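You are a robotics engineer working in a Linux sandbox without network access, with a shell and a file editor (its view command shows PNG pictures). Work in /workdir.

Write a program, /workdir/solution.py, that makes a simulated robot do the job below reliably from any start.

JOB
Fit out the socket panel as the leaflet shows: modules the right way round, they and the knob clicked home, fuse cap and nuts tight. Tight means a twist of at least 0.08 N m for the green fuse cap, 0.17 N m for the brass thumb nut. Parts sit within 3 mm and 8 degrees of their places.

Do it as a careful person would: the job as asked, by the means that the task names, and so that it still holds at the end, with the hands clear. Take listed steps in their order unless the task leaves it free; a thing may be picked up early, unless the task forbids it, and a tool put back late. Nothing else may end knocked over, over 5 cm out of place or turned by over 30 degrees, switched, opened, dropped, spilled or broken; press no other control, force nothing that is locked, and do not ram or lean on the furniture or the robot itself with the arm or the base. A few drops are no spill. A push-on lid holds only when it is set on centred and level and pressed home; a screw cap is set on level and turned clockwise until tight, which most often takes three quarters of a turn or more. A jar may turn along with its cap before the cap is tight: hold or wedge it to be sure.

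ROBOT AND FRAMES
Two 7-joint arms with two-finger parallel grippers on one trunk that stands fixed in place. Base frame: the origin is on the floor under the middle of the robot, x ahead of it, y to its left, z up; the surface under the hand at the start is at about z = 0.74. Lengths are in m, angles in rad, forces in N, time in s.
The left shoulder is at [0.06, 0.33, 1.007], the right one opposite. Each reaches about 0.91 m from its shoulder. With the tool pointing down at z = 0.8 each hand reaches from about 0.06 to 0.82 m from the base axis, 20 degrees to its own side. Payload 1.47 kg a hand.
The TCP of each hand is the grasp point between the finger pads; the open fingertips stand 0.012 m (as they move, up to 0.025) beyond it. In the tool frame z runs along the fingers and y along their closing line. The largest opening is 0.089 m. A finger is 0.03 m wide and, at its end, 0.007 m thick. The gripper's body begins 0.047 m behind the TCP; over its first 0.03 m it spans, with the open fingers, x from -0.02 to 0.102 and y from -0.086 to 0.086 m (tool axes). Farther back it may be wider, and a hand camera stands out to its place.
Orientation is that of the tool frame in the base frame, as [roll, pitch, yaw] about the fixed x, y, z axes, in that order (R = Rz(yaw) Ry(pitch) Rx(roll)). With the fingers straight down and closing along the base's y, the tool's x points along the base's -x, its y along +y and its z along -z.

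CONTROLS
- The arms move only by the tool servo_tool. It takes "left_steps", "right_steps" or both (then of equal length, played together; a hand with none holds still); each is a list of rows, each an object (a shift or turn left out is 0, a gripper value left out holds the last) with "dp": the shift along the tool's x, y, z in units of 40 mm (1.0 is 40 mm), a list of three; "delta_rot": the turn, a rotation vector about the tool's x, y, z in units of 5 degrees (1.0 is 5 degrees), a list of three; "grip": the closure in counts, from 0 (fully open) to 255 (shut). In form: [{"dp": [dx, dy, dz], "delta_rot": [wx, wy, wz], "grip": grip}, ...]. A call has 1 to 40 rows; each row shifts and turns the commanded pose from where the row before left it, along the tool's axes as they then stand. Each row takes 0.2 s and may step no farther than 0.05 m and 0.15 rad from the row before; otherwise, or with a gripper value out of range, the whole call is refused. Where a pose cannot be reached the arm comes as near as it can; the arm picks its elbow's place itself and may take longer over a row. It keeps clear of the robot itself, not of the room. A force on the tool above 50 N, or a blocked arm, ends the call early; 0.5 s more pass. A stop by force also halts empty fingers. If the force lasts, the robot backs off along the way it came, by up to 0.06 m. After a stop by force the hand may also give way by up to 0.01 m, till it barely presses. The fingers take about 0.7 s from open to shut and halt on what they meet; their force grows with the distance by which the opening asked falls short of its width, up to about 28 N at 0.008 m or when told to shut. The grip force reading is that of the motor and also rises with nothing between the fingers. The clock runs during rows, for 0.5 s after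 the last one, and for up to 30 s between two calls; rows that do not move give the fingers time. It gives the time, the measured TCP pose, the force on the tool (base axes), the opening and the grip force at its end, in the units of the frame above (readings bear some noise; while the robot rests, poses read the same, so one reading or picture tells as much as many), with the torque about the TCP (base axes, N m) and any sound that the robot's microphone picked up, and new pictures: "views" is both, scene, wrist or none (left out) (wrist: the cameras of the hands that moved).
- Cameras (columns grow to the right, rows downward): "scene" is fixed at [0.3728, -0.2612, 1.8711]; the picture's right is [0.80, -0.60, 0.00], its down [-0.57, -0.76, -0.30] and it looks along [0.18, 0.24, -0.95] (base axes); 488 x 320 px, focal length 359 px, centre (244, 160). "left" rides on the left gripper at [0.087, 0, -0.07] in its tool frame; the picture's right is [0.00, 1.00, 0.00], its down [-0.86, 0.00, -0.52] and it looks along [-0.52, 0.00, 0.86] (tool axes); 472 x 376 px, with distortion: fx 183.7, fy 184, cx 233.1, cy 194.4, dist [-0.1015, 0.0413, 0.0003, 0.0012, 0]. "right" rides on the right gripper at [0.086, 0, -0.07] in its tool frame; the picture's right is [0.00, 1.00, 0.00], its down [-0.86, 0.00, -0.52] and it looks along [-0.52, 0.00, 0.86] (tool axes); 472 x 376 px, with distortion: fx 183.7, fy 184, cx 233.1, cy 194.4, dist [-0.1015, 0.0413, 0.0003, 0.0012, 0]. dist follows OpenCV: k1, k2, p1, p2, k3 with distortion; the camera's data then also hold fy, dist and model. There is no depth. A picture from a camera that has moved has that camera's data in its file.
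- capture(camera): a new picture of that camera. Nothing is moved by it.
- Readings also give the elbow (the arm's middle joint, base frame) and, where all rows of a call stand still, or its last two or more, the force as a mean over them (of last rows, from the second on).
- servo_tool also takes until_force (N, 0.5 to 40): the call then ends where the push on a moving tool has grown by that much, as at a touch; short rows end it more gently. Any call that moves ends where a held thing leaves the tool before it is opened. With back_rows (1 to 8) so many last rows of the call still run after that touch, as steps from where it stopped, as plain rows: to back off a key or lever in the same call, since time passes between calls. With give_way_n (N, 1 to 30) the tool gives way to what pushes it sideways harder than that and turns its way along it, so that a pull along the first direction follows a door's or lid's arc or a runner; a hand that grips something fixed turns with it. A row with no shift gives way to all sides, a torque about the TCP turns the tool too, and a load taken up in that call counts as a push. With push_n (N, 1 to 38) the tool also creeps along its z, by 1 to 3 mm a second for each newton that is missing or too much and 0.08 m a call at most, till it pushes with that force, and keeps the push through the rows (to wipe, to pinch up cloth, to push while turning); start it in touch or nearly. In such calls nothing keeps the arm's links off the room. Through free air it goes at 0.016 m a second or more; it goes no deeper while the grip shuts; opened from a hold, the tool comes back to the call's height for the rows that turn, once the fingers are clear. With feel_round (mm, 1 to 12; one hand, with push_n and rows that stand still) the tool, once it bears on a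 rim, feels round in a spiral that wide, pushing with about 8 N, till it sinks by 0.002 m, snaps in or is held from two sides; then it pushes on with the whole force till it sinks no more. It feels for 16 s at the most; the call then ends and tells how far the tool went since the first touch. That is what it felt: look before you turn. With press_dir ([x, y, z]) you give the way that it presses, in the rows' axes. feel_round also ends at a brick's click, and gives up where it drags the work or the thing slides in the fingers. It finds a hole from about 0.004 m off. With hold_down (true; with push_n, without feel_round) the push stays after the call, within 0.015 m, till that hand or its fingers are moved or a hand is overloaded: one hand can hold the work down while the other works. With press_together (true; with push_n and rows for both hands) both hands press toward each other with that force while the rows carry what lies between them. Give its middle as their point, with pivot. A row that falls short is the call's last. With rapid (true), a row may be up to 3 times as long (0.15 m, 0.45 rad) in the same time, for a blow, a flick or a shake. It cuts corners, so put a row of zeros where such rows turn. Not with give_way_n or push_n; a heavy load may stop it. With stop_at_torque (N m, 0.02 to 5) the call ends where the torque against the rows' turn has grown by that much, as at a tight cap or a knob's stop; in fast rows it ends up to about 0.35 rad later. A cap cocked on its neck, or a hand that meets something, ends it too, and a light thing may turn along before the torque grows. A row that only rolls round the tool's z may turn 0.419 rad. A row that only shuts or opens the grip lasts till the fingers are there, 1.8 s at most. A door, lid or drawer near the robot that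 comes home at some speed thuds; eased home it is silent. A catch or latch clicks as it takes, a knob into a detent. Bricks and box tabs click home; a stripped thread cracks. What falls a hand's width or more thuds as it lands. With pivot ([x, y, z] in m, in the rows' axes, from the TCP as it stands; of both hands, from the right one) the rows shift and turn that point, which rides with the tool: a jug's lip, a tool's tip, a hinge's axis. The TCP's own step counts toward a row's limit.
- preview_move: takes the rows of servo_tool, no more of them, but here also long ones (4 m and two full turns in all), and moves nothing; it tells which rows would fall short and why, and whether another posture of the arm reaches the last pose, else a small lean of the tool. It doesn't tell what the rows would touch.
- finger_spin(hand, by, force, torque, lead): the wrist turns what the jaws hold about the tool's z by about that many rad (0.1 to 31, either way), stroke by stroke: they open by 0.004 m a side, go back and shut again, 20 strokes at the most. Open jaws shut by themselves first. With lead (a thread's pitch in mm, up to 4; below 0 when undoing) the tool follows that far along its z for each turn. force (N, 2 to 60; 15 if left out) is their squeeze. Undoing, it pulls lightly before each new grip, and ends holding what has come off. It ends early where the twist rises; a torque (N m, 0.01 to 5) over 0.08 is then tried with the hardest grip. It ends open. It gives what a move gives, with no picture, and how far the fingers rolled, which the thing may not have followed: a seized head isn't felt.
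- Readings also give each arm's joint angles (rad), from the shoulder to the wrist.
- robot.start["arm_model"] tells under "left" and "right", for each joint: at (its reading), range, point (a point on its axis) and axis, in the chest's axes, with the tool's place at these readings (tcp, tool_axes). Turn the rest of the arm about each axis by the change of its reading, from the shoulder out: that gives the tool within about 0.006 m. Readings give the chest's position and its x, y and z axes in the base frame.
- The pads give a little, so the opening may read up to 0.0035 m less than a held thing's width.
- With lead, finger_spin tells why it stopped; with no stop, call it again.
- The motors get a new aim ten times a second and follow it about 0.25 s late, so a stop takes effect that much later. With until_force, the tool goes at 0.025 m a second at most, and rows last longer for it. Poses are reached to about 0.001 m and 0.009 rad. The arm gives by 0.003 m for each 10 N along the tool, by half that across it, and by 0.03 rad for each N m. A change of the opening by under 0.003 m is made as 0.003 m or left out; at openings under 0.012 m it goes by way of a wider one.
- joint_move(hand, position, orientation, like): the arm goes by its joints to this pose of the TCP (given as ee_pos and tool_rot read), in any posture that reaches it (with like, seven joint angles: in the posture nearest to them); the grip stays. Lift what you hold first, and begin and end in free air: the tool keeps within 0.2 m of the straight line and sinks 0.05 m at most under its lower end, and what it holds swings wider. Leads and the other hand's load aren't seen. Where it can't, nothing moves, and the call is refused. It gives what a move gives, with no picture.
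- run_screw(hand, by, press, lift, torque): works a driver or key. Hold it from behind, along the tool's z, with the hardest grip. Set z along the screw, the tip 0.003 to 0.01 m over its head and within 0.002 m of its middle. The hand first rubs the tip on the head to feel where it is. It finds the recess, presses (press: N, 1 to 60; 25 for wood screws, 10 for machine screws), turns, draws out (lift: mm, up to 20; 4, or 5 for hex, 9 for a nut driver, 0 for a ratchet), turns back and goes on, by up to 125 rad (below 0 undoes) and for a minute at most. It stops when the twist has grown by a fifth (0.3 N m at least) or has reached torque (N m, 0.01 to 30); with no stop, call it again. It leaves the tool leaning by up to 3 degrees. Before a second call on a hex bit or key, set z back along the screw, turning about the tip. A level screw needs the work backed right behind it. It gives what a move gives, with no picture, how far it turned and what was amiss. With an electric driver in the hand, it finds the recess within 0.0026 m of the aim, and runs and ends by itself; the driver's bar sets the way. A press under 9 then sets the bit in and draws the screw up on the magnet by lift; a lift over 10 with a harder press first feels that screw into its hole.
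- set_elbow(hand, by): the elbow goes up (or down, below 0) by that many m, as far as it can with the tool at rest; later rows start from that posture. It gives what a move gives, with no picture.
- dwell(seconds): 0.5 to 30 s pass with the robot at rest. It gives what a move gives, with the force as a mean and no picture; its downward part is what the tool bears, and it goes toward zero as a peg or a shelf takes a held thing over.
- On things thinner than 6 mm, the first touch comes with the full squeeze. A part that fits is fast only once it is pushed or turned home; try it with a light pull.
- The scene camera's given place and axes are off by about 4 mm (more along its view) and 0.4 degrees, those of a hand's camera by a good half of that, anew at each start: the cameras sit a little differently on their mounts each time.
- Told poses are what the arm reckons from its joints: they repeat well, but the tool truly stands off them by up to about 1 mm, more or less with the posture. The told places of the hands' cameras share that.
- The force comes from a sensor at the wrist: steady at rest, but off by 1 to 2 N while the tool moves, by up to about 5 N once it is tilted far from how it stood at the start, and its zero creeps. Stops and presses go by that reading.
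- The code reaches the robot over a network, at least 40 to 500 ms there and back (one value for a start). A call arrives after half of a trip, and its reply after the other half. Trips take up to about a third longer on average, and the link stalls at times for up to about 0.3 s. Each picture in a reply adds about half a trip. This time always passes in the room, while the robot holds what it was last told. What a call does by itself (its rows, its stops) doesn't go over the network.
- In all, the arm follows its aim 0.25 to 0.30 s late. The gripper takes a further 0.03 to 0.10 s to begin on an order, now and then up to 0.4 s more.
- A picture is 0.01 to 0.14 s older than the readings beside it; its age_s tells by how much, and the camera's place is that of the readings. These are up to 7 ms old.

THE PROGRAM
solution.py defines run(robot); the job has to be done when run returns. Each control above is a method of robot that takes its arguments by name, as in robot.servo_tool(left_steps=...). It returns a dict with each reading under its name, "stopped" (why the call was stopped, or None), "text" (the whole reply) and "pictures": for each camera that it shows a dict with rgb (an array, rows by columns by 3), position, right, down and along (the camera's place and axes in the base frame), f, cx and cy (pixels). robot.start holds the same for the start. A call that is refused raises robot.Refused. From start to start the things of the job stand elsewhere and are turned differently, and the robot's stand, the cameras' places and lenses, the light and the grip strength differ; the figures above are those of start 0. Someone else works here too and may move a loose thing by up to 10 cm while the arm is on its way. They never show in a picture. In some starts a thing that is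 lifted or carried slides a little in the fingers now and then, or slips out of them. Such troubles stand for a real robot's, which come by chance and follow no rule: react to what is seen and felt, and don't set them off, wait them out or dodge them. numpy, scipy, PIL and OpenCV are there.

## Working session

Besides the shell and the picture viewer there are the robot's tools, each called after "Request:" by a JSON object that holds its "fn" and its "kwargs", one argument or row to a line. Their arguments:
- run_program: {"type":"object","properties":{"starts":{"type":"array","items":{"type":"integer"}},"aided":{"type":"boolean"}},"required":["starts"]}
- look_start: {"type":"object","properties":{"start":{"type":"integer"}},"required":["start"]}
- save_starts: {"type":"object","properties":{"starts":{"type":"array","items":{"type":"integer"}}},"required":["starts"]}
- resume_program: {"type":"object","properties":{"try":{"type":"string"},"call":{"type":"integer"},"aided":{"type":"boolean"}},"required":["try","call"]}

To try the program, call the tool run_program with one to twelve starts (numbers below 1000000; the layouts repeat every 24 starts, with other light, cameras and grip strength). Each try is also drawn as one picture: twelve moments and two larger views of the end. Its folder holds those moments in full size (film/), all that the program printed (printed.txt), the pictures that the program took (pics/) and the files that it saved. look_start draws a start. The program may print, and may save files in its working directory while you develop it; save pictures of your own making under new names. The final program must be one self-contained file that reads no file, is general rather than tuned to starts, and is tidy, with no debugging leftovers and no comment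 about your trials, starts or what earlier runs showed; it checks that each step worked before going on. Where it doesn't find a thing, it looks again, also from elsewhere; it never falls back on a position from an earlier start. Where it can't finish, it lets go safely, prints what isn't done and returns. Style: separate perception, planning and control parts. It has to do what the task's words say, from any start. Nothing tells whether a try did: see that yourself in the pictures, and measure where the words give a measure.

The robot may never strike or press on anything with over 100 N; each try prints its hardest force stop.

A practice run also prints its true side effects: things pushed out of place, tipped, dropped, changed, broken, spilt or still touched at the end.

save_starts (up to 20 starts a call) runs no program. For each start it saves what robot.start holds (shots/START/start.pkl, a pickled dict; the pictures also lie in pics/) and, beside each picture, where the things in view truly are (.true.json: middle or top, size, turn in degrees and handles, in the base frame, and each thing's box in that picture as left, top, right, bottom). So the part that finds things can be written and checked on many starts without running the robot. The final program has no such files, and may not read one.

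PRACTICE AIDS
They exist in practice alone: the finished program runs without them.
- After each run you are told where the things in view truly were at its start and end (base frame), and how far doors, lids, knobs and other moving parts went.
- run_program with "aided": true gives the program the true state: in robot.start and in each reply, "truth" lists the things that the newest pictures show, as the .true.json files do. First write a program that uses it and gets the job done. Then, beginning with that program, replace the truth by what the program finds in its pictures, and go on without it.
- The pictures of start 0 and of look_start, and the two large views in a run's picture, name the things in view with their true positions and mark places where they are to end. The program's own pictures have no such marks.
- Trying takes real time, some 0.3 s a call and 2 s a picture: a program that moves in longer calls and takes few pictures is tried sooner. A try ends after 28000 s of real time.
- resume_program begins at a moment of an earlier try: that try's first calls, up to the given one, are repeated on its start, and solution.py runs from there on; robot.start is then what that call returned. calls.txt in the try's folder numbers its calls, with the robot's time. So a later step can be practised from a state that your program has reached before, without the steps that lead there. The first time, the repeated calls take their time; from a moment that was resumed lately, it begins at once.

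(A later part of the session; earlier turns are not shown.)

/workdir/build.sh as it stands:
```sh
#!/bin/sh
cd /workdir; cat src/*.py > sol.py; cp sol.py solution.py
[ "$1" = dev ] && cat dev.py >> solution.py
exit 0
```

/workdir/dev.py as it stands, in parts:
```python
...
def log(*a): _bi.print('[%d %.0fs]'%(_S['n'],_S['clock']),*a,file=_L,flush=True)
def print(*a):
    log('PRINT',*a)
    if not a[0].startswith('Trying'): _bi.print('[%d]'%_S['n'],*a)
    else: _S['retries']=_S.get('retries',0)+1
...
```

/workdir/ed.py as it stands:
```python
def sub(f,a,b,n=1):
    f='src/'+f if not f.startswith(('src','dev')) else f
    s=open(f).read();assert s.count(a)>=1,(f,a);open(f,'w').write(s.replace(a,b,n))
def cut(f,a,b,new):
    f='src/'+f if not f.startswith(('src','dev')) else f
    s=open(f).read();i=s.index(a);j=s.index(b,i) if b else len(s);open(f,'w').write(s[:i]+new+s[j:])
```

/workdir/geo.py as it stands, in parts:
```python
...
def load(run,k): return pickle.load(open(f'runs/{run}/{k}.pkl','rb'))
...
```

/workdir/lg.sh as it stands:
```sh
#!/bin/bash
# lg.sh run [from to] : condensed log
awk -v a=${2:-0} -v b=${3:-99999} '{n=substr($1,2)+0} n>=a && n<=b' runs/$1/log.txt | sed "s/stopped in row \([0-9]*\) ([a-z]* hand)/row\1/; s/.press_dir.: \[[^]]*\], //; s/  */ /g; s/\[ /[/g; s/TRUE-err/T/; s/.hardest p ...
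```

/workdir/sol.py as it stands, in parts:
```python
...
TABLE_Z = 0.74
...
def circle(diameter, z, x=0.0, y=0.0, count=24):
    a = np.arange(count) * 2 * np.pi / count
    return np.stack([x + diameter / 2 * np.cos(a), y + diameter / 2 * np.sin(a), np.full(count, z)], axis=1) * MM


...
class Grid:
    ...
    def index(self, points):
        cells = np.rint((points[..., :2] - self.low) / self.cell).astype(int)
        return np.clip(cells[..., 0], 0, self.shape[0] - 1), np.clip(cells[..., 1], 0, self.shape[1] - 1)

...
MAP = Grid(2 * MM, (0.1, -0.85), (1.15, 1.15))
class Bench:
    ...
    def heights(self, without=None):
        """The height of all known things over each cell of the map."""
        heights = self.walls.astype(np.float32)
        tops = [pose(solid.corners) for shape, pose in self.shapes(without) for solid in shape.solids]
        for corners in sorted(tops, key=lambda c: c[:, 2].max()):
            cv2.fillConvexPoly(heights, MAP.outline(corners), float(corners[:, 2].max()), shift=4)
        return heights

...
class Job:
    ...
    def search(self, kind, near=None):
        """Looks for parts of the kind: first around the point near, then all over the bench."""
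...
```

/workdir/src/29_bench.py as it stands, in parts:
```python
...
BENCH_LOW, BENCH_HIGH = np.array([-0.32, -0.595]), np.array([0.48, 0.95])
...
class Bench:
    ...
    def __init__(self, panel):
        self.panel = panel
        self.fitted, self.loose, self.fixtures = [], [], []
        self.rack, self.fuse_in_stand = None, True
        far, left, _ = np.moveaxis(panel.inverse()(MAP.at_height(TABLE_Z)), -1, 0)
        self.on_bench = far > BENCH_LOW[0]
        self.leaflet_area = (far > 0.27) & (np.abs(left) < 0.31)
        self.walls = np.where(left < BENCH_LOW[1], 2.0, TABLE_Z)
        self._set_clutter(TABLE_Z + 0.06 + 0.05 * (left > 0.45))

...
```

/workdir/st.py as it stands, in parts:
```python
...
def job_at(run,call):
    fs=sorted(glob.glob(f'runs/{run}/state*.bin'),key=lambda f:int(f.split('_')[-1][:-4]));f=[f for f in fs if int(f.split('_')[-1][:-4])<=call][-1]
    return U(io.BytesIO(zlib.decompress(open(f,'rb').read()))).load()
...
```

Request:
{"fn": "run_program", "kwargs": {
  "starts": [31,27,26],
  "aided": true
}}

```text
start 31: the program ran to its end; ended at 204 s after 92 calls; force stops 0; side effects: none; picture: runs/028_start31/film.png
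truly, at the start (base frame, m): white cartridge fuse middle [0.685, 0.338, 0.76], turned 119.0 degrees; narrow cover plate middle [0.687, 0.012, 0.756], turned -88.0 degrees; wide cover plate middle [0.767, 0.015, 0.756], turned -88.0 degrees; white socket module middle [0.448, -0.203, 0.756], turned -114.0 degrees; white socket module middle [0.497, -0.376, 0.756], turned -92.0 degrees; white socket module middle [0.609, -0.268, 0.756], turned -119.0 degrees; grey charger module middle [0.644, -0.425, 0.756], turned -51.0 degrees; blue timer module middle [0.692, -0.258, 0.761], turned -95.0 degrees; white switch module middle [0.48, 0.267, 0.757], turned -85.0 degrees; white switch module middle [0.428, 0.382, 0.751], turned -64.0 degrees; white switch module middle [0.541, 0.291, 0.751], turned 60.0 degrees; white switch module middle [0.536, 0.364, 0.757], turned -125.0 degrees; red switch module middle [0.712, 0.267, 0.751], turned -31.0 degrees; amber pilot light middle [0.446, 0.187, 0.749], turned 150.0 degrees; black timer knob middle [0.759, -0.357, 0.748], turned 139.0 degrees; green fuse cap middle [0.703, 0.399, 0.754], turned 104.0 degrees
truly, at the end (base frame, m): white cartridge fuse middle [0.685, 0.338, 0.76], turned 119.0 degrees; narrow cover plate middle [0.687, 0.012, 0.756], turned -88.0 degrees; wide cover plate middle [0.767, 0.015, 0.756], turned -88.0 degrees; white socket module middle [0.448, -0.203, 0.756], turned -114.0 degrees; white socket module middle [0.497, -0.376, 0.756], turned -92.0 degrees; white socket module middle [0.609, -0.268, 0.756], turned -119.0 degrees; grey charger module middle [0.644, -0.425, 0.756], turned -51.0 degrees; blue timer module middle [0.692, -0.258, 0.761], turned -95.0 degrees; white switch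 module middle [0.48, 0.267, 0.757], turned -85.0 degrees; white switch module middle [0.428, 0.382, 0.751], turned -64.0 degrees; white switch module middle [0.541, 0.291, 0.751], turned 60.0 degrees; white switch module middle [0.536, 0.364, 0.757], turned -125.0 degrees; red switch module middle [0.712, 0.267, 0.751], turned -31.0 degrees; amber pilot light middle [0.446, 0.187, 0.749], turned 150.0 degrees; black timer knob middle [0.759, -0.357, 0.748], turned 139.0 degrees; green fuse cap middle [0.703, 0.399, 0.754], turned 104.0 degrees
[91] Stopping: survey only.
[92] Not fitted: socket, socket, socket, charger, timer, white switch, white switch, white switch, white switch, pilot light, red switch, timer knob, fuse, fuse cap, narrow plate, wide plate, thumb nut, thumb nut, thumb nut, thumb nut.
done 0 calls 92 views 37 clock 203.9 real 174 elbow y -0.3889 retries None

start 27: the program ran to its end; ended at 187 s after 94 calls; force stops 0; side effects: none; picture: runs/028_start27/film.png
truly, at the start (base frame, m): white cartridge fuse middle [0.778, 0.363, 0.76], turned 76.0 degrees; narrow cover plate middle [0.695, 0.105, 0.756], turned -88.0 degrees; wide cover plate middle [0.775, 0.108, 0.756], turned -88.0 degrees; white socket module middle [0.507, -0.144, 0.756], turned -55.0 degrees; white socket module middle [0.454, -0.247, 0.756], turned -128.0 degrees; white socket module middle [0.599, -0.161, 0.756], turned 80.0 degrees; grey charger module middle [0.622, -0.246, 0.756], turned 148.0 degrees; blue timer module middle [0.69, -0.151, 0.761], turned -53.0 degrees; white switch module middle [0.456, 0.296, 0.757], turned -61.0 degrees; white switch module middle [0.474, 0.391, 0.757], turned -57.0 degrees; white switch module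 middle [0.577, 0.404, 0.757], turned -92.0 degrees; white switch module middle [0.521, 0.463, 0.757], turned -78.0 degrees; red switch module middle [0.643, 0.379, 0.757], turned -98.0 degrees; amber pilot light middle [0.516, 0.343, 0.749], turned -21.0 degrees; black timer knob middle [0.672, -0.357, 0.748], turned -67.0 degrees; green fuse cap middle [0.771, 0.465, 0.754], turned -35.0 degrees
truly, at the end (base frame, m): white cartridge fuse middle [0.778, 0.363, 0.76], turned 76.0 degrees; narrow cover plate middle [0.695, 0.105, 0.756], turned -88.0 degrees; wide cover plate middle [0.775, 0.108, 0.756], turned -88.0 degrees; white socket module middle [0.507, -0.144, 0.756], turned -55.0 degrees; white socket module middle [0.454, -0.247, 0.756], turned -128.0 degrees; white socket module middle [0.599, -0.161, 0.756], turned 80.0 degrees; grey charger module middle [0.622, -0.246, 0.756], turned 148.0 degrees; blue timer module middle [0.69, -0.151, 0.761], turned -53.0 degrees; white switch module middle [0.456, 0.296, 0.757], turned -61.0 degrees; white switch module middle [0.474, 0.391, 0.757], turned -57.0 degrees; white switch module middle [0.577, 0.404, 0.757], turned -92.0 degrees; white switch module middle [0.521, 0.463, 0.757], turned -78.0 degrees; red switch module middle [0.643, 0.379, 0.757], turned -98.0 degrees; amber pilot light middle [0.516, 0.343, 0.749], turned -21.0 degrees; black timer knob middle [0.672, -0.357, 0.748], turned -67.0 degrees; green fuse cap middle [0.771, 0.465, 0.754], turned -35.0 degrees
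[93] Stopping: survey only.
[94] Not fitted: socket, socket, socket, charger, timer, white switch, white switch, white switch, white switch, pilot light, red switch, timer knob, fuse, fuse cap, narrow plate, wide plate, thumb nut, thumb nut, thumb nut, thumb nut.
done 0 calls 94 views 37 clock 186.9 real 169 elbow y -0.323 retries None

start 26: the program ran to its end; ended at 177 s after 93 calls; force stops 0; side effects: none; picture: runs/028_start26/film.png
truly, at the start (base frame, m): white cartridge fuse middle [0.715, 0.233, 0.76], turned 111.0 degrees; narrow cover plate middle [0.7, -0.08, 0.756], turned -90.0 degrees; wide cover plate middle [0.78, -0.08, 0.756], turned -90.0 degrees; white socket module middle [0.412, -0.363, 0.756], turned -85.0 degrees; white socket module middle [0.511, -0.346, 0.756], turned -93.0 degrees; white socket module middle [0.602, -0.387, 0.756], turned -57.0 degrees; grey charger module middle [0.604, -0.492, 0.756], turned 145.0 degrees; blue timer module middle [0.671, -0.395, 0.761], turned -95.0 degrees; white switch module middle [0.466, 0.2, 0.757], turned -127.0 degrees; white switch module middle [0.48, 0.306, 0.751], turned 81.0 degrees; white switch module middle [0.537, 0.192, 0.751], turned 48.0 degrees; white switch module middle [0.683, 0.297, 0.751], turned 69.0 degrees; red switch module middle [0.642, 0.195, 0.751], turned 48.0 degrees; amber pilot light middle [0.42, 0.302, 0.749], turned -114.0 degrees; black timer knob middle [0.725, -0.496, 0.748], turned -1.0 degrees; green fuse cap middle [0.86, 0.179, 0.754], turned -61.0 degrees
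truly, at the end (base frame, m): white cartridge fuse middle [0.715, 0.233, 0.76], turned 111.0 degrees; narrow cover plate middle [0.7, -0.08, 0.756], turned -90.0 degrees; wide cover plate middle [0.78, -0.08, 0.756], turned -90.0 degrees; white socket module middle [0.412, -0.363, 0.756], turned -85.0 degrees; white socket module middle [0.511, -0.346, 0.756], turned -93.0 degrees; white socket module middle [0.602, -0.387, 0.756], turned -57.0 degrees; grey charger module middle [0.604, -0.492, 0.756], turned 145.0 degrees; white switch module middle [0.466, 0.2, 0.757], turned -127.0 degrees; white switch module middle [0.48, 0.306, 0.751], turned 81.0 degrees; white switch module middle [0.537, 0.192, 0.751], turned 48.0 degrees; white switch module middle [0.683, 0.297, 0.751], turned 69.0 degrees; red switch module middle [0.642, 0.195, 0.751], turned 48.0 degrees; amber pilot light middle [0.42, 0.302, 0.749], turned -114.0 degrees; green fuse cap middle [0.86, 0.179, 0.754], turned -61.0 degrees; black rubber washer middle [0.513, 0.49, 0.742], turned -90.0 degrees; blue mesh sleeve middle [0.595, 0.405, 0.773], turned -90.0 degrees
[92] Stopping: survey only.
[93] Not fitted: socket, socket, socket, charger, timer, white switch, white switch, white switch, white switch, pilot light, red switch, timer knob, fuse, fuse cap, narrow plate, wide plate, thumb nut, thumb nut, thumb nut, thumb nut.
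done 0 calls 93 views 37 clock 176.9 real 159 elbow y -0.442 retries None
```

```bash
cd /workdir && grep -h "SURVEY\|SEARCHED\|REFUS\|POSTURE" runs/028_*/log.txt | sed 's/\[(array.*\]))\] //' | cut -c1-200; cat > e.py <<'E'
from st import *
ims=[]
for r in ('028_start31','028_start27','028_start26'):
    b=job_at(r,60).bench;h=np.maximum(b.heights(),b.clutter)
    im=cv2.applyColorMap(np.uint8(np.clip((h-TABLE_Z)/0.3,0,1)**.5*255),cv2.COLORMAP_JET)[::-1,::-1].copy()
    i,j=MAP.index(np.array([0.46,0.789,0]));cv2.circle(im,(int(h.shape[1]-1-j),int(h.shape[0]-1-i)),6,(255,255,255),2)
    ims.append(cv2.resize(im[:,:660],(472,376)))
V=[load('028_start31','v%03d'%k)['pic']['rgb'][:,:,::-1] for k in (5,6,7)]
cv2.imwrite('v/a.png',np.vstack([np.hstack(ims),np.hstack(V)]))
E
python3 e.py
```

```text
[34 52s] SURVEY [562.7 -79.5 740. ] 20 [('narrow plate', '0.63', 70, -8), ('wide plate', '0.63', 78, -8), ('thumb nut', '0.59', 73, -45), ('red switch', '0.57uL', 64, 19), ('fuse cap', '0.56', 86, 18)
[92 173s] SEARCHED thumb nut  [('0.59', '', array([ 738.8, -453.2,  746.5]), ''), ('0.54', '', array([ 706.4, -318.6,  746.5]), ''), ('0.52', '', array([ 751.3, -400. ,  746.5]), ''), ('0.48', '', arr
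[34 55s] SURVEY [562.8 120.4 740. ] 20 [('wide plate', '0.66', 77, 10), ('narrow plate', '0.63', 69, 10), ('red switch', '0.58', 64, 38), ('thumb nut', '0.57', 73, -21), ('socket', '0.57', 50, -14), (
[93 182s] SEARCHED thumb nut  [('0.57', '', array([ 739.8, -217. ,  746.5]), ''), ('0.57', '', array([ 775.2, -158. ,  746.5]), ''), ('0.53', '', array([ 889.6, -216.9,  746.5]), ''), ('0.51', '', arr
[19 38s] POSTURE-DIFF [-53.   3.  -0. 127.  -0.  35.   0.]
[34 65s] SURVEY [561.9  20.1 740. ] 20 [('narrow plate', '0.74', 68, 1), ('wide plate', '0.71', 76, 1), ('thumb nut', '0.64', 92, -28), ('fuse cap', '0.60', 70, 39), ('socket', '0.58', 49, -37), ('tim
[49 110s] POSTURE-DIFF [-52.   1.  -0. 129.  -0.  35.   0.]
[91 200s] SEARCHED thumb nut  [('0.64', '', array([ 921.3, -284.3,  746.5]), ''), ('0.54', '', array([ 851.3, -203.7,  746.5]), ''), ('0.49', '', array([ 776.2, -241.5,  746.5]), ''), ('0.47', '', arr
```

View /workdir/v/a.png

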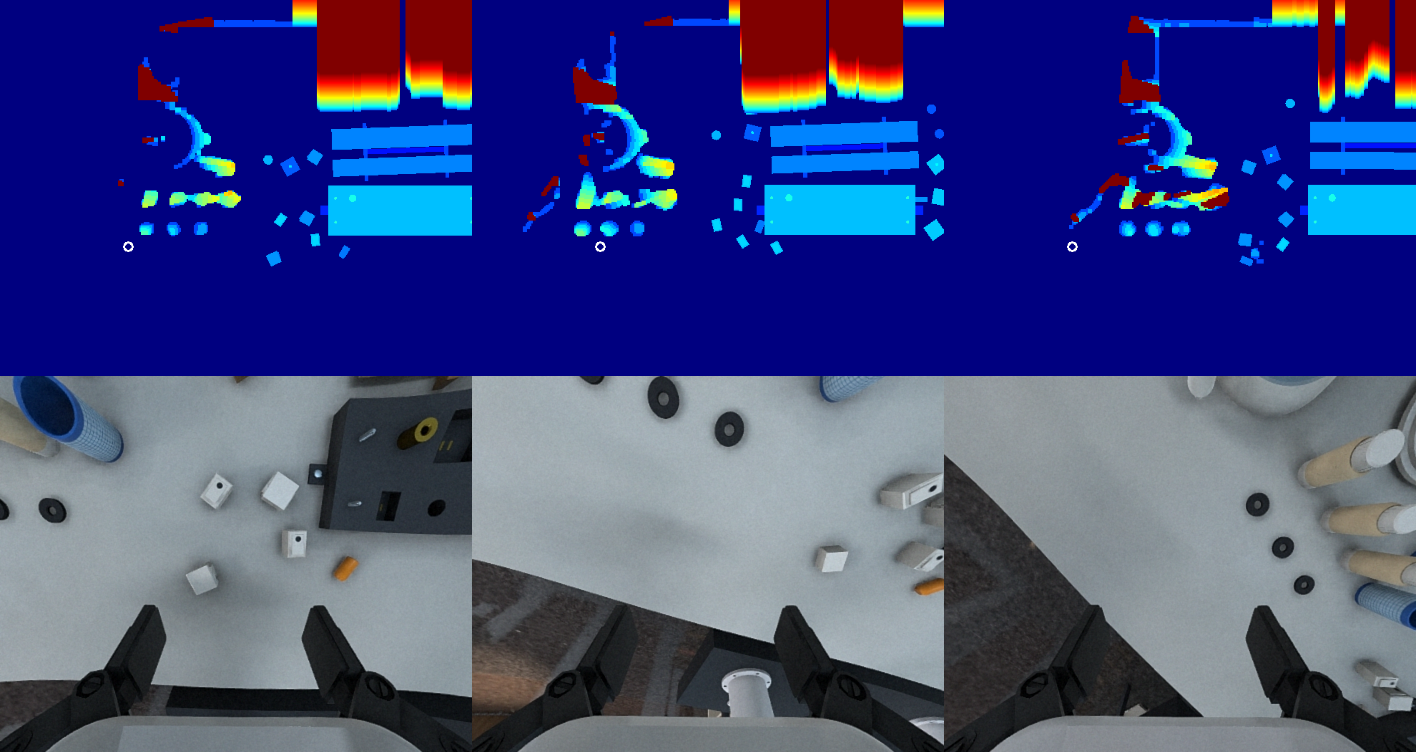

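```bash
cd /workdir && Q=1 ALL=1 ./lg.sh 028_start31 16 22 | grep -v TRIM | cut -c1-160; grep -c POSTURE runs/027_*/log.txt | tr '\n' ' '; grep -h -A1 POSTURE runs/02[37]_*/log.txt | cut -c1-150 | head -30
```

```text
16 joint l 0 p [441.8 341.5 900.3] F [0. -0.3 0.6] w88.7 q [-3 -21 1 155 1 31 -1] 
17 view 5 left
18 joint l 0 p [392.9 570.1 920.2] F [-0.2 0.1 0.2] w88.7 q [-35 -8 -1 134 0 54 -14] 
19 view 6 left
19 POSTURE-DIFF [-53. 3. -0. 127. -0. 35. 0.]
20 joint l 0 p [373.3 741.2 920. ] F [-0.2 0.4 0.3] w88.7 q [-43 3 -10 127 1 36 -1] 
21 view 7 left
22 joint l 0 p [330.3 330.1 999.9] F [0.1 0.3 0.3] w88.7 q [0 -42 0 147 0 75 0] 
runs/027_start19/log.txt:2 runs/027_start20/log.txt:3 runs/027_start24/log.txt:1 runs/027_start25/log.txt:1 runs/027_start26/log.txt:5 runs/027_start27/log.txt:2 runs/027_start28/log.txt:0 runs/027_start29/log.txt:1 runs/027_start30/log.txt:1 runs/027_start31/log.txt:3 [302 646s] POSTURE-DIFF [  29.    7.    1.  134.   60.   46. -121.]
[303 647s]     joint l 0  p [857.5 277.9 837.8] F [ 0.1  0.4 -0.2] w0.0 q [ 12  58  -9  63 -34  31  66] ['stopped (left hand): the held thing left the
--
[214 404s] POSTURE-DIFF [ 49.   1.   0. 133.  -0.  46. -56.]
[215 407s]     joint l 0  p [342.9  -0.5 869.4] F [-0.4  0.3  0.2] w46.7 q [ 37   1  12 133   0  46 -56] 
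--
[310 568s] POSTURE-DIFF [ 49.   1.   0. 133.  -0.  46. -56.]
[311 571s]     joint l 0  p [344.3   0.6 869.7] F [-0.6 -0.1  0.1] w46.7 q [ 38   1  11 133   0  46 -56] 
--
[264 509s] POSTURE-DIFF [ 50.   1.   0. 133.   0.  46. -55.]
[265 512s]     joint l 0  p [341.7  -0.8 869.7] F [ 0.  -0.1  0.4] w46.9 q [ 37   1  12 133   0  46 -55] 
--
[161 291s] POSTURE-DIFF [  16.   20.    2.  141.   86.   72. -160.]
[162 293s]     joint l 0  p [492.8 291.6 860.5] F [-1.4 -1.1  0. ] w0.0 q [  4   8   3 125  -6  56 -26] ['heard: thud', 'stopped (left hand): the held
--
[168 301s] POSTURE-DIFF [  -1.   -3.   -0.  131.   19.   54. -102.]
[169 303s]     joint l 0  p [489.  286.8 909.9] F [0.3 0.3 0.4] w88.9 q [ -16   -3   15  131   19   54 -103] 
--
[288 496s] POSTURE-DIFF [ 16.  21.  -1. 109.   8.  54.   4.]
[289 498s]     joint l 0  p [644.4 402.3 851.9] F [ 0.3 -0.3  1. ] w0.0 q [  3  28  -4 102 -28  50 102] ['stopped (left hand): the held thing left the
--
[374 643s] POSTURE-DIFF [ 49.   1.   0. 133.  -0.  46. -56.]
[375 646s]     joint l 0  p [342.1  -0.  869.9] F [0.  0.3 0.5] w46.9 q [ 39   1  11 133  -1  46 -55] 
--
[511 880s] POSTURE-DIFF [ 25.  40.  -2.  91. -13.  32.  34.]
[512 881s]     joint l 0  p [779.2  69.6 824.3] F [0.4 0.3 0.2] w0.0 q [23 57 -2 61 -8 44 27] ['stopped (left hand): the held thing left the tool']
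--
[685 1243s] POSTURE-DIFF [  8.  10.   0. 126.  -0.  44.  -6.]
[686 1245s]     joint l 0  p [516.1 195.6 840.9] F [2.3 5.4 0.3] w0.0 q [ 17  11   0 125   0  43  -5] ['stopped (left hand): the held thing left the t
--
```

```bash
cd /workdir && cat > e.py <<'E'
from ed import *
sub('29_bench.py','''        self.walls = np.where(left < BENCH_LOW[1], 2.0, TABLE_Z)
''','''        out_of_sight = (left > 0.72) & (far > -0.04)
        self.walls = np.select([left < BENCH_LOW[1], out_of_sight], [2.0, 1.0], TABLE_Z)
''')
E
python3 e.py && ./build.sh dev && cp -r src src_029
```

```text
(no output)
```

Request:
{"fn": "run_program", "kwargs": {
  "starts": [27,24,31,32,33,34,35,36],
  "aided": true
}}

```text
start 27: the program ran to its end; ended at 1560 s after 838 calls; force stops 0; side effects: none; picture: runs/029_start27/film.png
truly, at the start (base frame, m): white cartridge fuse middle [0.778, 0.363, 0.76], turned 76.0 degrees; narrow cover plate middle [0.695, 0.105, 0.756], turned -88.0 degrees; wide cover plate middle [0.775, 0.108, 0.756], turned -88.0 degrees; white socket module middle [0.507, -0.144, 0.756], turned -55.0 degrees; white socket module middle [0.454, -0.247, 0.756], turned -128.0 degrees; white socket module middle [0.599, -0.161, 0.756], turned 80.0 degrees; grey charger module middle [0.622, -0.246, 0.756], turned 148.0 degrees; blue timer module middle [0.69, -0.151, 0.761], turned -53.0 degrees; white switch module middle [0.456, 0.296, 0.757], turned -61.0 degrees; white switch module middle [0.474, 0.391, 0.757], turned -57.0 degrees; white switch module middle [0.577, 0.404, 0.757], turned -92.0 degrees; white switch module middle [0.521, 0.463, 0.757], turned -78.0 degrees; red switch module middle [0.643, 0.379, 0.757],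 turned -98.0 degrees; amber pilot light middle [0.516, 0.343, 0.749], turned -21.0 degrees; black timer knob middle [0.672, -0.357, 0.748], turned -67.0 degrees; green fuse cap middle [0.771, 0.465, 0.754], turned -35.0 degrees
truly, at the end (base frame, m): narrow cover plate middle [0.529, 0.12, 0.774], turned -90.0 degrees; wide cover plate middle [0.595, 0.12, 0.774], turned -90.0 degrees; white socket module middle [0.596, 0.148, 0.77], turned -90.0 degrees; white socket module middle [0.596, 0.091, 0.77], turned -90.0 degrees; white socket module middle [0.596, 0.034, 0.77], turned -90.0 degrees; grey charger module middle [0.596, -0.023, 0.77], turned -90.0 degrees; blue timer module middle [0.596, 0.206, 0.775], turned -90.0 degrees; white switch module middle [0.529, -0.022, 0.771], turned -90.0 degrees; white switch module middle [0.529, 0.035, 0.771], turned -89.0 degrees; white switch module middle [0.529, 0.092, 0.771], turned -90.0 degrees; white switch module middle [0.529, 0.149, 0.771], turned -90.0 degrees; red switch module middle [0.529, 0.263, 0.771], turned -90.0 degrees; amber pilot light middle [0.529, 0.206, 0.77], turned 95.0 degrees; black timer knob middle [0.596, 0.206, 0.795], turned 5.0 degrees; green fuse cap middle [0.596, 0.263, 0.793], turned -40.0 degrees; brass thumb nut middle [0.596, -0.07, 0.784], turned 142.0 degrees
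[838] The panel is fitted out.
done 20 calls 838 views 82 clock 1559.7 real 1305 elbow y -0.338 retries 1

start 24: the program ran to its end; ended at 1622 s after 944 calls; force stops 0; side effects: none; picture: runs/029_start24/film.png
truly, at the start (base frame, m): white cartridge fuse middle [0.719, 0.272, 0.76], turned 122.0 degrees; narrow cover plate middle [0.682, -0.01, 0.756], turned -90.0 degrees; wide cover plate middle [0.762, -0.01, 0.756], turned -90.0 degrees; white socket module middle [0.443, -0.286, 0.756], turned -91.0 degrees; white socket module middle [0.586, -0.395, 0.756], turned -94.0 degrees; white socket module middle [0.613, -0.328, 0.756], turned -126.0 degrees; grey charger module middle [0.624, -0.466, 0.756], turned -134.0 degrees; blue timer module middle [0.685, -0.307, 0.761], turned -82.0 degrees; white switch module middle [0.454, 0.239, 0.757], turned -102.0 degrees; white switch module middle [0.532, 0.363, 0.751], turned 172.0 degrees; white switch module middle [0.584, 0.215, 0.751], turned 62.0 degrees; white switch module middle [0.61, 0.349, 0.751], turned 48.0 degrees; red switch module middle [0.637, 0.28, 0.757], turned -94.0 degrees; amber pilot light middle [0.388, 0.081, 0.749], turned 170.0 degrees; black timer knob middle [0.685, -0.397, 0.748], turned 81.0 degrees; green fuse cap middle [0.765, 0.337, 0.754], turned 122.0 degrees
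truly, at the end (base frame, m): narrow cover plate middle [0.528, -0.03, 0.774], turned -90.0 degrees; wide cover plate middle [0.596, -0.03, 0.774], turned -90.0 degrees; white socket module middle [0.596, -0.001, 0.77], turned -90.0 degrees; white socket module middle [0.596, -0.115, 0.77], turned -90.0 degrees; white socket module middle [0.596, -0.058, 0.77], turned -90.0 degrees; grey charger module middle [0.596, -0.172, 0.77], turned -90.0 degrees; blue timer module middle [0.596, 0.056, 0.775], turned -90.0 degrees; white switch module middle [0.529, -0.172, 0.771], turned -90.0 degrees; white switch module middle [0.529, -0.058, 0.771], turned -90.0 degrees; white switch module middle [0.529, -0.115, 0.771], turned -90.0 degrees; white switch module middle [0.529, -0.001, 0.771], turned -90.0 degrees; red switch module middle [0.529, 0.113, 0.771], turned -90.0 degrees; amber pilot light middle [0.529, 0.056, 0.771], turned 95.0 degrees; black timer knob middle [0.596, 0.056, 0.795], turned 108.0 degrees; green fuse cap middle [0.596, 0.113, 0.793], turned 115.0 degrees; brass thumb nut middle [0.529, -0.22, 0.784], turned 59.0 degrees
[944] The panel is fitted out.
done 20 calls 944 views 97 clock 1622.0 real 1338 elbow y -0.388 retries 6

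start 31: the program ran to its end; ended at 1962 s after 957 calls; force stops 0; side effects: none; picture: runs/029_start31/film.png
truly, at the start (base frame, m): white cartridge fuse middle [0.685, 0.338, 0.76], turned 119.0 degrees; narrow cover plate middle [0.687, 0.012, 0.756], turned -88.0 degrees; wide cover plate middle [0.767, 0.015, 0.756], turned -88.0 degrees; white socket module middle [0.448, -0.203, 0.756], turned -114.0 degrees; white socket module middle [0.497, -0.376, 0.756], turned -92.0 degrees; white socket module middle [0.609, -0.268, 0.756], turned -119.0 degrees; grey charger module middle [0.644, -0.425, 0.756], turned -51.0 degrees; blue timer module middle [0.692, -0.258, 0.761], turned -95.0 degrees; white switch module middle [0.48, 0.267, 0.757], turned -85.0 degrees; white switch module middle [0.428, 0.382, 0.751], turned -64.0 degrees; white switch module middle [0.541, 0.291, 0.751], turned 60.0 degrees; white switch module middle [0.536, 0.364, 0.757], turned -125.0 degrees; red switch module middle [0.712, 0.267, 0.751], turned -31.0 degrees; amber pilot light middle [0.446, 0.187, 0.749], turned 150.0 degrees; black timer knob middle [0.759, -0.357, 0.748], turned 139.0 degrees; green fuse cap middle [0.703, 0.399, 0.754], turned 104.0 degrees
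truly, at the end (base frame, m): narrow cover plate middle [0.529, 0.02, 0.774], turned -90.0 degrees; wide cover plate middle [0.596, 0.02, 0.774], turned -90.0 degrees; white socket module middle [0.596, 0.048, 0.77], turned -90.0 degrees; white socket module middle [0.596, -0.066, 0.77], turned -90.0 degrees; white socket module middle [0.596, -0.009, 0.77], turned -90.0 degrees; grey charger module middle [0.596, -0.123, 0.77], turned -90.0 degrees; blue timer module middle [0.596, 0.105, 0.775], turned -90.0 degrees; white switch module middle [0.529, -0.122, 0.771], turned -90.0 degrees; white switch module middle [0.529, -0.009, 0.771], turned -90.0 degrees; white switch module middle [0.529, -0.066, 0.771], turned -90.0 degrees; white switch module middle [0.529, 0.049, 0.771], turned -90.0 degrees; red switch module middle [0.529, 0.163, 0.771], turned -90.0 degrees; amber pilot light middle [0.529, 0.106, 0.771], turned -67.0 degrees; black timer knob middle [0.596, 0.105, 0.796], turned -179.0 degrees; green fuse cap middle [0.596, 0.162, 0.793], turned 50.0 degrees; brass thumb nut middle [0.529, -0.17, 0.784], turned 60.0 degrees
[957] The panel is fitted out.
done 20 calls 957 views 105 clock 1961.4 real 1522 elbow y -0.3942 retries 6

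start 32: the program ran to its end; ended at 1661 s after 949 calls; force stops 0; side effects: none; picture: runs/029_start32/film.png
truly, at the start (base frame, m): narrow cover plate middle [0.693, 0.073, 0.756], turned -89.0 degrees; wide cover plate middle [0.773, 0.075, 0.756], turned -89.0 degrees; white socket module middle [0.539, -0.303, 0.756], turned 104.0 degrees; white socket module middle [0.43, -0.395, 0.756], turned -49.0 degrees; white socket module middle [0.554, -0.21, 0.756], turned -104.0 degrees; grey charger module middle [0.624, -0.38, 0.756], turned 179.0 degrees; blue timer module middle [0.662, -0.246, 0.761], turned -79.0 degrees; white switch module middle [0.523, 0.374, 0.757], turned -79.0 degrees; white switch module middle [0.458, 0.455, 0.751], turned -177.0 degrees; white switch module middle [0.586, 0.323, 0.751], turned -83.0 degrees; white switch module middle [0.668, 0.458, 0.751], turned -81.0 degrees; red switch module middle [0.676, 0.357, 0.757], turned -78.0 degrees; amber pilot light middle [0.579, 0.402, 0.749], turned -74.0 degrees; black timer knob middle [0.686, -0.319, 0.748], turned 81.0 degrees; green fuse cap middle [0.789, 0.422, 0.754], turned -41.0 degrees; brass thumb nut middle [0.711, -0.185, 0.746], turned 31.0 degrees
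truly, at the end (base frame, m): narrow cover plate middle [0.529, 0.07, 0.774], turned -90.0 degrees; wide cover plate middle [0.596, 0.07, 0.774], turned -90.0 degrees; white socket module middle [0.596, 0.041, 0.77], turned -90.0 degrees; white socket module middle [0.596, -0.016, 0.77], turned -90.0 degrees; white socket module middle [0.596, 0.098, 0.77], turned -90.0 degrees; grey charger module middle [0.596, -0.073, 0.77], turned -91.0 degrees; blue timer module middle [0.596, 0.156, 0.775], turned -90.0 degrees; white switch module middle [0.529, -0.015, 0.771], turned -89.0 degrees; white switch module middle [0.529, 0.042, 0.771], turned -90.0 degrees; white switch module middle [0.529, -0.073, 0.771], turned -90.0 degrees; white switch module middle [0.529, 0.099, 0.771], turned -91.0 degrees; red switch module middle [0.529, 0.213, 0.771], turned -90.0 degrees; amber pilot light middle [0.529, 0.156, 0.77], turned 98.0 degrees; black timer knob middle [0.595, 0.156, 0.796], turned 151.0 degrees; green fuse cap middle [0.596, 0.213, 0.793], turned -56.0 degrees; brass thumb nut middle [0.529, -0.12, 0.784], turned -82.0 degrees
[949] The panel is fitted out.
done 20 calls 949 views 100 clock 1661.0 real 1375 elbow y -0.349 retries 4

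start 33: the program ran to its end; ended at 1487 s after 834 calls; force stops 1, the hardest at 50 N; side effects: none; picture: runs/029_start33/film.png
truly, at the start (base frame, m): narrow cover plate middle [0.709, -0.046, 0.756], turned -89.0 degrees; wide cover plate middle [0.789, -0.044, 0.756], turned -89.0 degrees; white socket module middle [0.539, -0.33, 0.756], turned -100.0 degrees; white socket module middle [0.469, -0.368, 0.756], turned 41.0 degrees; white socket module middle [0.611, -0.315, 0.756], turned -74.0 degrees; grey charger module middle [0.622, -0.413, 0.756], turned 36.0 degrees; blue timer module middle [0.679, -0.323, 0.761], turned -80.0 degrees; white switch module middle [0.434, 0.234, 0.757], turned -96.0 degrees; white switch module middle [0.472, 0.342, 0.757], turned -103.0 degrees; white switch module middle [0.612, 0.199, 0.751], turned 162.0 degrees; white switch module middle [0.483, 0.279, 0.757], turned -103.0 degrees; red switch module middle [0.573, 0.247, 0.757], turned -85.0 degrees; amber pilot light middle [0.442, 0.073, 0.749], turned -37.0 degrees; black timer knob middle [0.781, -0.426, 0.748], turned -10.0 degrees; green fuse cap middle [0.715, 0.398, 0.754], turned 44.0 degrees; brass thumb nut middle [0.751, -0.288, 0.746], turned 89.0 degrees
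truly, at the end (base frame, m): narrow cover plate middle [0.529, -0.029, 0.774], turned -90.0 degrees; wide cover plate middle [0.596, -0.029, 0.774], turned -90.0 degrees; white socket module middle [0.596, -0.001, 0.77], turned -90.0 degrees; white socket module middle [0.596, -0.058, 0.77], turned -90.0 degrees; white socket module middle [0.596, -0.115, 0.77], turned -90.0 degrees; grey charger module middle [0.596, -0.172, 0.77], turned -90.0 degrees; blue timer module middle [0.596, 0.056, 0.775], turned -90.0 degrees; white switch module middle [0.529, -0.172, 0.771], turned -90.0 degrees; white switch module middle [0.529, -0.001, 0.771], turned -90.0 degrees; white switch module middle [0.529, -0.115, 0.772], turned -90.0 degrees; white switch module middle [0.529, -0.058, 0.771], turned -90.0 degrees; red switch module middle [0.529, 0.113, 0.771], turned -90.0 degrees; amber pilot light middle [0.529, 0.055, 0.771], turned -70.0 degrees; black timer knob middle [0.595, 0.056, 0.795], turned 108.0 degrees; green fuse cap middle [0.596, 0.113, 0.793], turned 95.0 degrees; brass thumb nut middle [0.529, -0.22, 0.784], turned 83.0 degrees
[834] The panel is fitted out.
done 20 calls 834 views 84 clock 1487.2 real 1248 elbow y -0.4049 retries 3

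start 34: the program ran to its end; ended at 1587 s after 845 calls; force stops 0; side effects: none; picture: runs/029_start34/film.png
truly, at the start (base frame, m): white cartridge fuse middle [0.679, 0.379, 0.76], turned 77.0 degrees; narrow cover plate middle [0.714, 0.064, 0.756], turned -91.0 degrees; wide cover plate middle [0.794, 0.063, 0.756], turned -91.0 degrees; white socket module middle [0.446, -0.197, 0.756], turned -122.0 degrees; white socket module middle [0.478, -0.273, 0.756], turned -116.0 degrees; white socket module middle [0.593, -0.301, 0.756], turned -108.0 degrees; grey charger module middle [0.524, -0.409, 0.756], turned 149.0 degrees; blue timer module middle [0.688, -0.294, 0.761], turned 26.0 degrees; white switch module middle [0.404, 0.209, 0.751], turned 61.0 degrees; white switch module middle [0.403, 0.357, 0.751], turned 43.0 degrees; white switch module middle [0.604, 0.281, 0.751], turned -80.0 degrees; white switch module middle [0.596, 0.395, 0.757], turned -74.0 degrees; red switch module middle [0.681, 0.3, 0.757], turned -94.0 degrees; amber pilot light middle [0.442, 0.277, 0.749], turned 174.0 degrees; black timer knob middle [0.688, -0.446, 0.748], turned 155.0 degrees; green fuse cap middle [0.868, 0.304, 0.754], turned -161.0 degrees
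truly, at the end (base frame, m): narrow cover plate middle [0.529, 0.021, 0.774], turned -90.0 degrees; wide cover plate middle [0.595, 0.021, 0.774], turned -90.0 degrees; white socket module middle [0.596, 0.049, 0.77], turned -90.0 degrees; white socket module middle [0.596, -0.008, 0.77], turned -90.0 degrees; white socket module middle [0.596, -0.065, 0.77], turned -90.0 degrees; grey charger module middle [0.596, -0.122, 0.77], turned -90.0 degrees; blue timer module middle [0.596, 0.106, 0.775], turned -90.0 degrees; white switch module middle [0.529, -0.122, 0.772], turned -91.0 degrees; white switch module middle [0.529, -0.008, 0.771], turned -90.0 degrees; white switch module middle [0.529, -0.065, 0.771], turned -90.0 degrees; white switch module middle [0.529, 0.049, 0.771], turned -90.0 degrees; red switch module middle [0.529, 0.163, 0.771], turned -90.0 degrees; amber pilot light middle [0.529, 0.106, 0.771], turned -47.0 degrees; black timer knob middle [0.596, 0.106, 0.795], turned -149.0 degrees; green fuse cap middle [0.596, 0.163, 0.793], turned 131.0 degrees; brass thumb nut middle [0.529, -0.17, 0.784], turned 1.0 degrees
[845] The panel is fitted out.
done 20 calls 845 views 78 clock 1587.4 real 1350 elbow y -0.3719 retries None

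start 35: the program ran to its end; ended at 1756 s after 863 calls; force stops 0; side effects: none; picture: runs/029_start35/film.png
truly, at the start (base frame, m): narrow cover plate middle [0.7, 0.02, 0.756], turned -90.0 degrees; wide cover plate middle [0.78, 0.02, 0.756], turned -90.0 degrees; white socket module middle [0.461, -0.267, 0.756], turned -107.0 degrees; white socket module middle [0.426, -0.341, 0.756], turned -132.0 degrees; white socket module middle [0.574, -0.268, 0.756], turned -40.0 degrees; grey charger module middle [0.631, -0.36, 0.756], turned -103.0 degrees; blue timer module middle [0.675, -0.27, 0.761], turned -87.0 degrees; white switch module middle [0.433, 0.241, 0.757], turned -55.0 degrees; white switch module middle [0.38, 0.359, 0.757], turned -94.0 degrees; white switch module middle [0.544, 0.27, 0.751], turned -173.0 degrees; white switch module middle [0.592, 0.379, 0.751], turned 174.0 degrees; red switch module middle [0.673, 0.275, 0.751], turned -107.0 degrees; amber pilot light middle [0.39, 0.04, 0.749], turned 143.0 degrees; black timer knob middle [0.761, -0.352, 0.748], turned 5.0 degrees; green fuse cap middle [0.726, 0.452, 0.754], turned 178.0 degrees; brass thumb nut middle [0.685, -0.216, 0.746], turned -176.0 degrees
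truly, at the end (base frame, m): narrow cover plate middle [0.529, 0.02, 0.774], turned -90.0 degrees; wide cover plate middle [0.596, 0.02, 0.774], turned -90.0 degrees; white socket module middle [0.596, 0.049, 0.77], turned -90.0 degrees; white socket module middle [0.596, -0.065, 0.77], turned -90.0 degrees; white socket module middle [0.596, -0.008, 0.77], turned -90.0 degrees; grey charger module middle [0.596, -0.122, 0.77], turned -90.0 degrees; blue timer module middle [0.596, 0.106, 0.775], turned -90.0 degrees; white switch module middle [0.529, -0.122, 0.771], turned -89.0 degrees; white switch module middle [0.529, -0.008, 0.771], turned -90.0 degrees; white switch module middle [0.529, -0.065, 0.771], turned -90.0 degrees; white switch module middle [0.529, 0.049, 0.771], turned -91.0 degrees; red switch module middle [0.529, 0.163, 0.771], turned -90.0 degrees; amber pilot light middle [0.529, 0.106, 0.771], turned -47.0 degrees; black timer knob middle [0.596, 0.106, 0.795], turned 54.0 degrees; green fuse cap middle [0.596, 0.163, 0.793], turned -146.0 degrees; brass thumb nut middle [0.529, -0.17, 0.784], turned 179.0 degrees
[863] The panel is fitted out.
done 20 calls 863 views 82 clock 1755.8 real 1381 elbow y -0.343 retries None

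start 36: the program ran to its end; ended at 1463 s after 835 calls; force stops 0; side effects: none; picture: runs/029_start36/film.png
truly, at the start (base frame, m): white cartridge fuse middle [0.721, 0.336, 0.76], turned 71.0 degrees; narrow cover plate middle [0.704, 0.044, 0.756], turned -87.0 degrees; wide cover plate middle [0.784, 0.048, 0.756], turned -87.0 degrees; white socket module middle [0.448, -0.198, 0.756], turned -94.0 degrees; white socket module middle [0.491, -0.339, 0.756], turned -81.0 degrees; white socket module middle [0.581, -0.278, 0.756], turned -86.0 degrees; grey charger module middle [0.618, -0.357, 0.756], turned -114.0 degrees; blue timer module middle [0.69, -0.291, 0.761], turned -68.0 degrees; white switch module middle [0.577, 0.29, 0.757], turned -88.0 degrees; white switch module middle [0.481, 0.353, 0.757], turned -73.0 degrees; white switch module middle [0.634, 0.251, 0.751], turned -92.0 degrees; white switch module middle [0.6, 0.348, 0.757], turned -111.0 degrees; red switch module middle [0.656, 0.349, 0.757], turned -104.0 degrees; amber pilot light middle [0.563, 0.423, 0.749], turned -100.0 degrees; black timer knob middle [0.717, -0.369, 0.748], turned 1.0 degrees; green fuse cap middle [0.811, 0.293, 0.754], turned 0.0 degrees
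truly, at the end (base frame, m): narrow cover plate middle [0.528, 0.02, 0.774], turned -90.0 degrees; wide cover plate middle [0.596, 0.02, 0.774], turned -90.0 degrees; white socket module middle [0.596, 0.049, 0.77], turned -90.0 degrees; white socket module middle [0.596, -0.065, 0.77], turned -90.0 degrees; white socket module middle [0.596, -0.008, 0.77], turned -90.0 degrees; grey charger module middle [0.596, -0.122, 0.77], turned -90.0 degrees; blue timer module middle [0.596, 0.106, 0.775], turned -90.0 degrees; white switch module middle [0.529, -0.122, 0.771], turned -91.0 degrees; white switch module middle [0.529, -0.008, 0.771], turned -90.0 degrees; white switch module middle [0.529, -0.065, 0.771], turned -90.0 degrees; white switch module middle [0.529, 0.049, 0.771], turned -90.0 degrees; red switch module middle [0.529, 0.163, 0.771], turned -90.0 degrees; amber pilot light middle [0.529, 0.106, 0.771], turned 98.0 degrees; black timer knob middle [0.596, 0.106, 0.795], turned 50.0 degrees; green fuse cap middle [0.596, 0.163, 0.793], turned -7.0 degrees; brass thumb nut middle [0.529, -0.17, 0.784], turned 0.0 degrees
[835] The panel is fitted out.
done 20 calls 835 views 88 clock 1462.6 real 1228 elbow y -0.3879 retries 2
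```

```bash
cd /workdir && cat > rep.py <<'E'
import glob,re,sys
for f in sorted(glob.glob('runs/%s*/log.txt'%sys.argv[1])):
    L=open(f).read().split('\n');seat='';out=[];th=[];last=None
    for l in L:
        n=l[1:].split(' ')[0]
        if '=====' in l:
            seat=' '.join(l.split('=====')[1].split(' at ')[0].split()[1:])[:9]
            if last: th.append(last);last=None
        if 'STROKE' in l: m=re.search(r'STROKE ([-\d.]+) \+([-\d.]+)',l);last='%.1f'%(float(m[1])+float(m[2]))
        if 'REFUSED' in l: out.append(n+' REFUSED')
        if 'PRINT' in l and 'fitted out' not in l:
            t=l.split('PRINT ')[1].replace('Trying again: ','');out.append(n+' '+seat+': '+('slip' if 'left the tool' in t else t[:60]))
    print(f.split('/')[1],'threads',th+[last],'|','; '.join(out))
E
python3 rep.py 029
```

```text
029_start24 threads ['18.7', '38.3', '38.0', '38.2', '38.0'] | 343 white swi: the white switch is not where it was.; 543 narrow pl: slip; 597 wide plat: the fingers met something on their way to the wide plate.; 604 wide plat: the fingers met something on their way to the wide plate.; 610 wide plat: the fingers met something on their way to the wide plate.; 888 thumb nut: slip
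029_start27 threads ['18.8', '38.1', '38.5', '38.2', '38.2'] | 47 socket: the socket is not where it was.
029_start31 threads ['18.8', '38.3', '37.8', '37.9', '37.9'] | 110 charger: slip; 395 red switc: slip; 667 thumb nut: slip; 710 thumb nut: slip; 730 thumb nut: slip; 873 thumb nut: slip
029_start32 threads ['18.7', '38.0', '38.3', '38.1', '38.4'] | 162 timer: the timer is not where it was.; 352 white swi: slip; 682 thumb nut: slip; 795 thumb nut: slip
029_start33 threads ['18.8', '38.3', '37.8', '38.1', '38.6'] | 113 charger: the fingers did not close on the charger as planned.; 676 thumb nut: slip; 698 thumb nut: slip
029_start34 threads ['18.8', '38.2', '38.0', '38.1', '38.2'] | 
029_start35 threads ['18.7', '38.3', '38.3', '38.2', '39.0'] | 
029_start36 threads ['18.7', '38.3', '38.1', '38.2', '37.9'] | 437 fuse cap: the fuse cap is not where it was.; 558 thumb nut: slip
```

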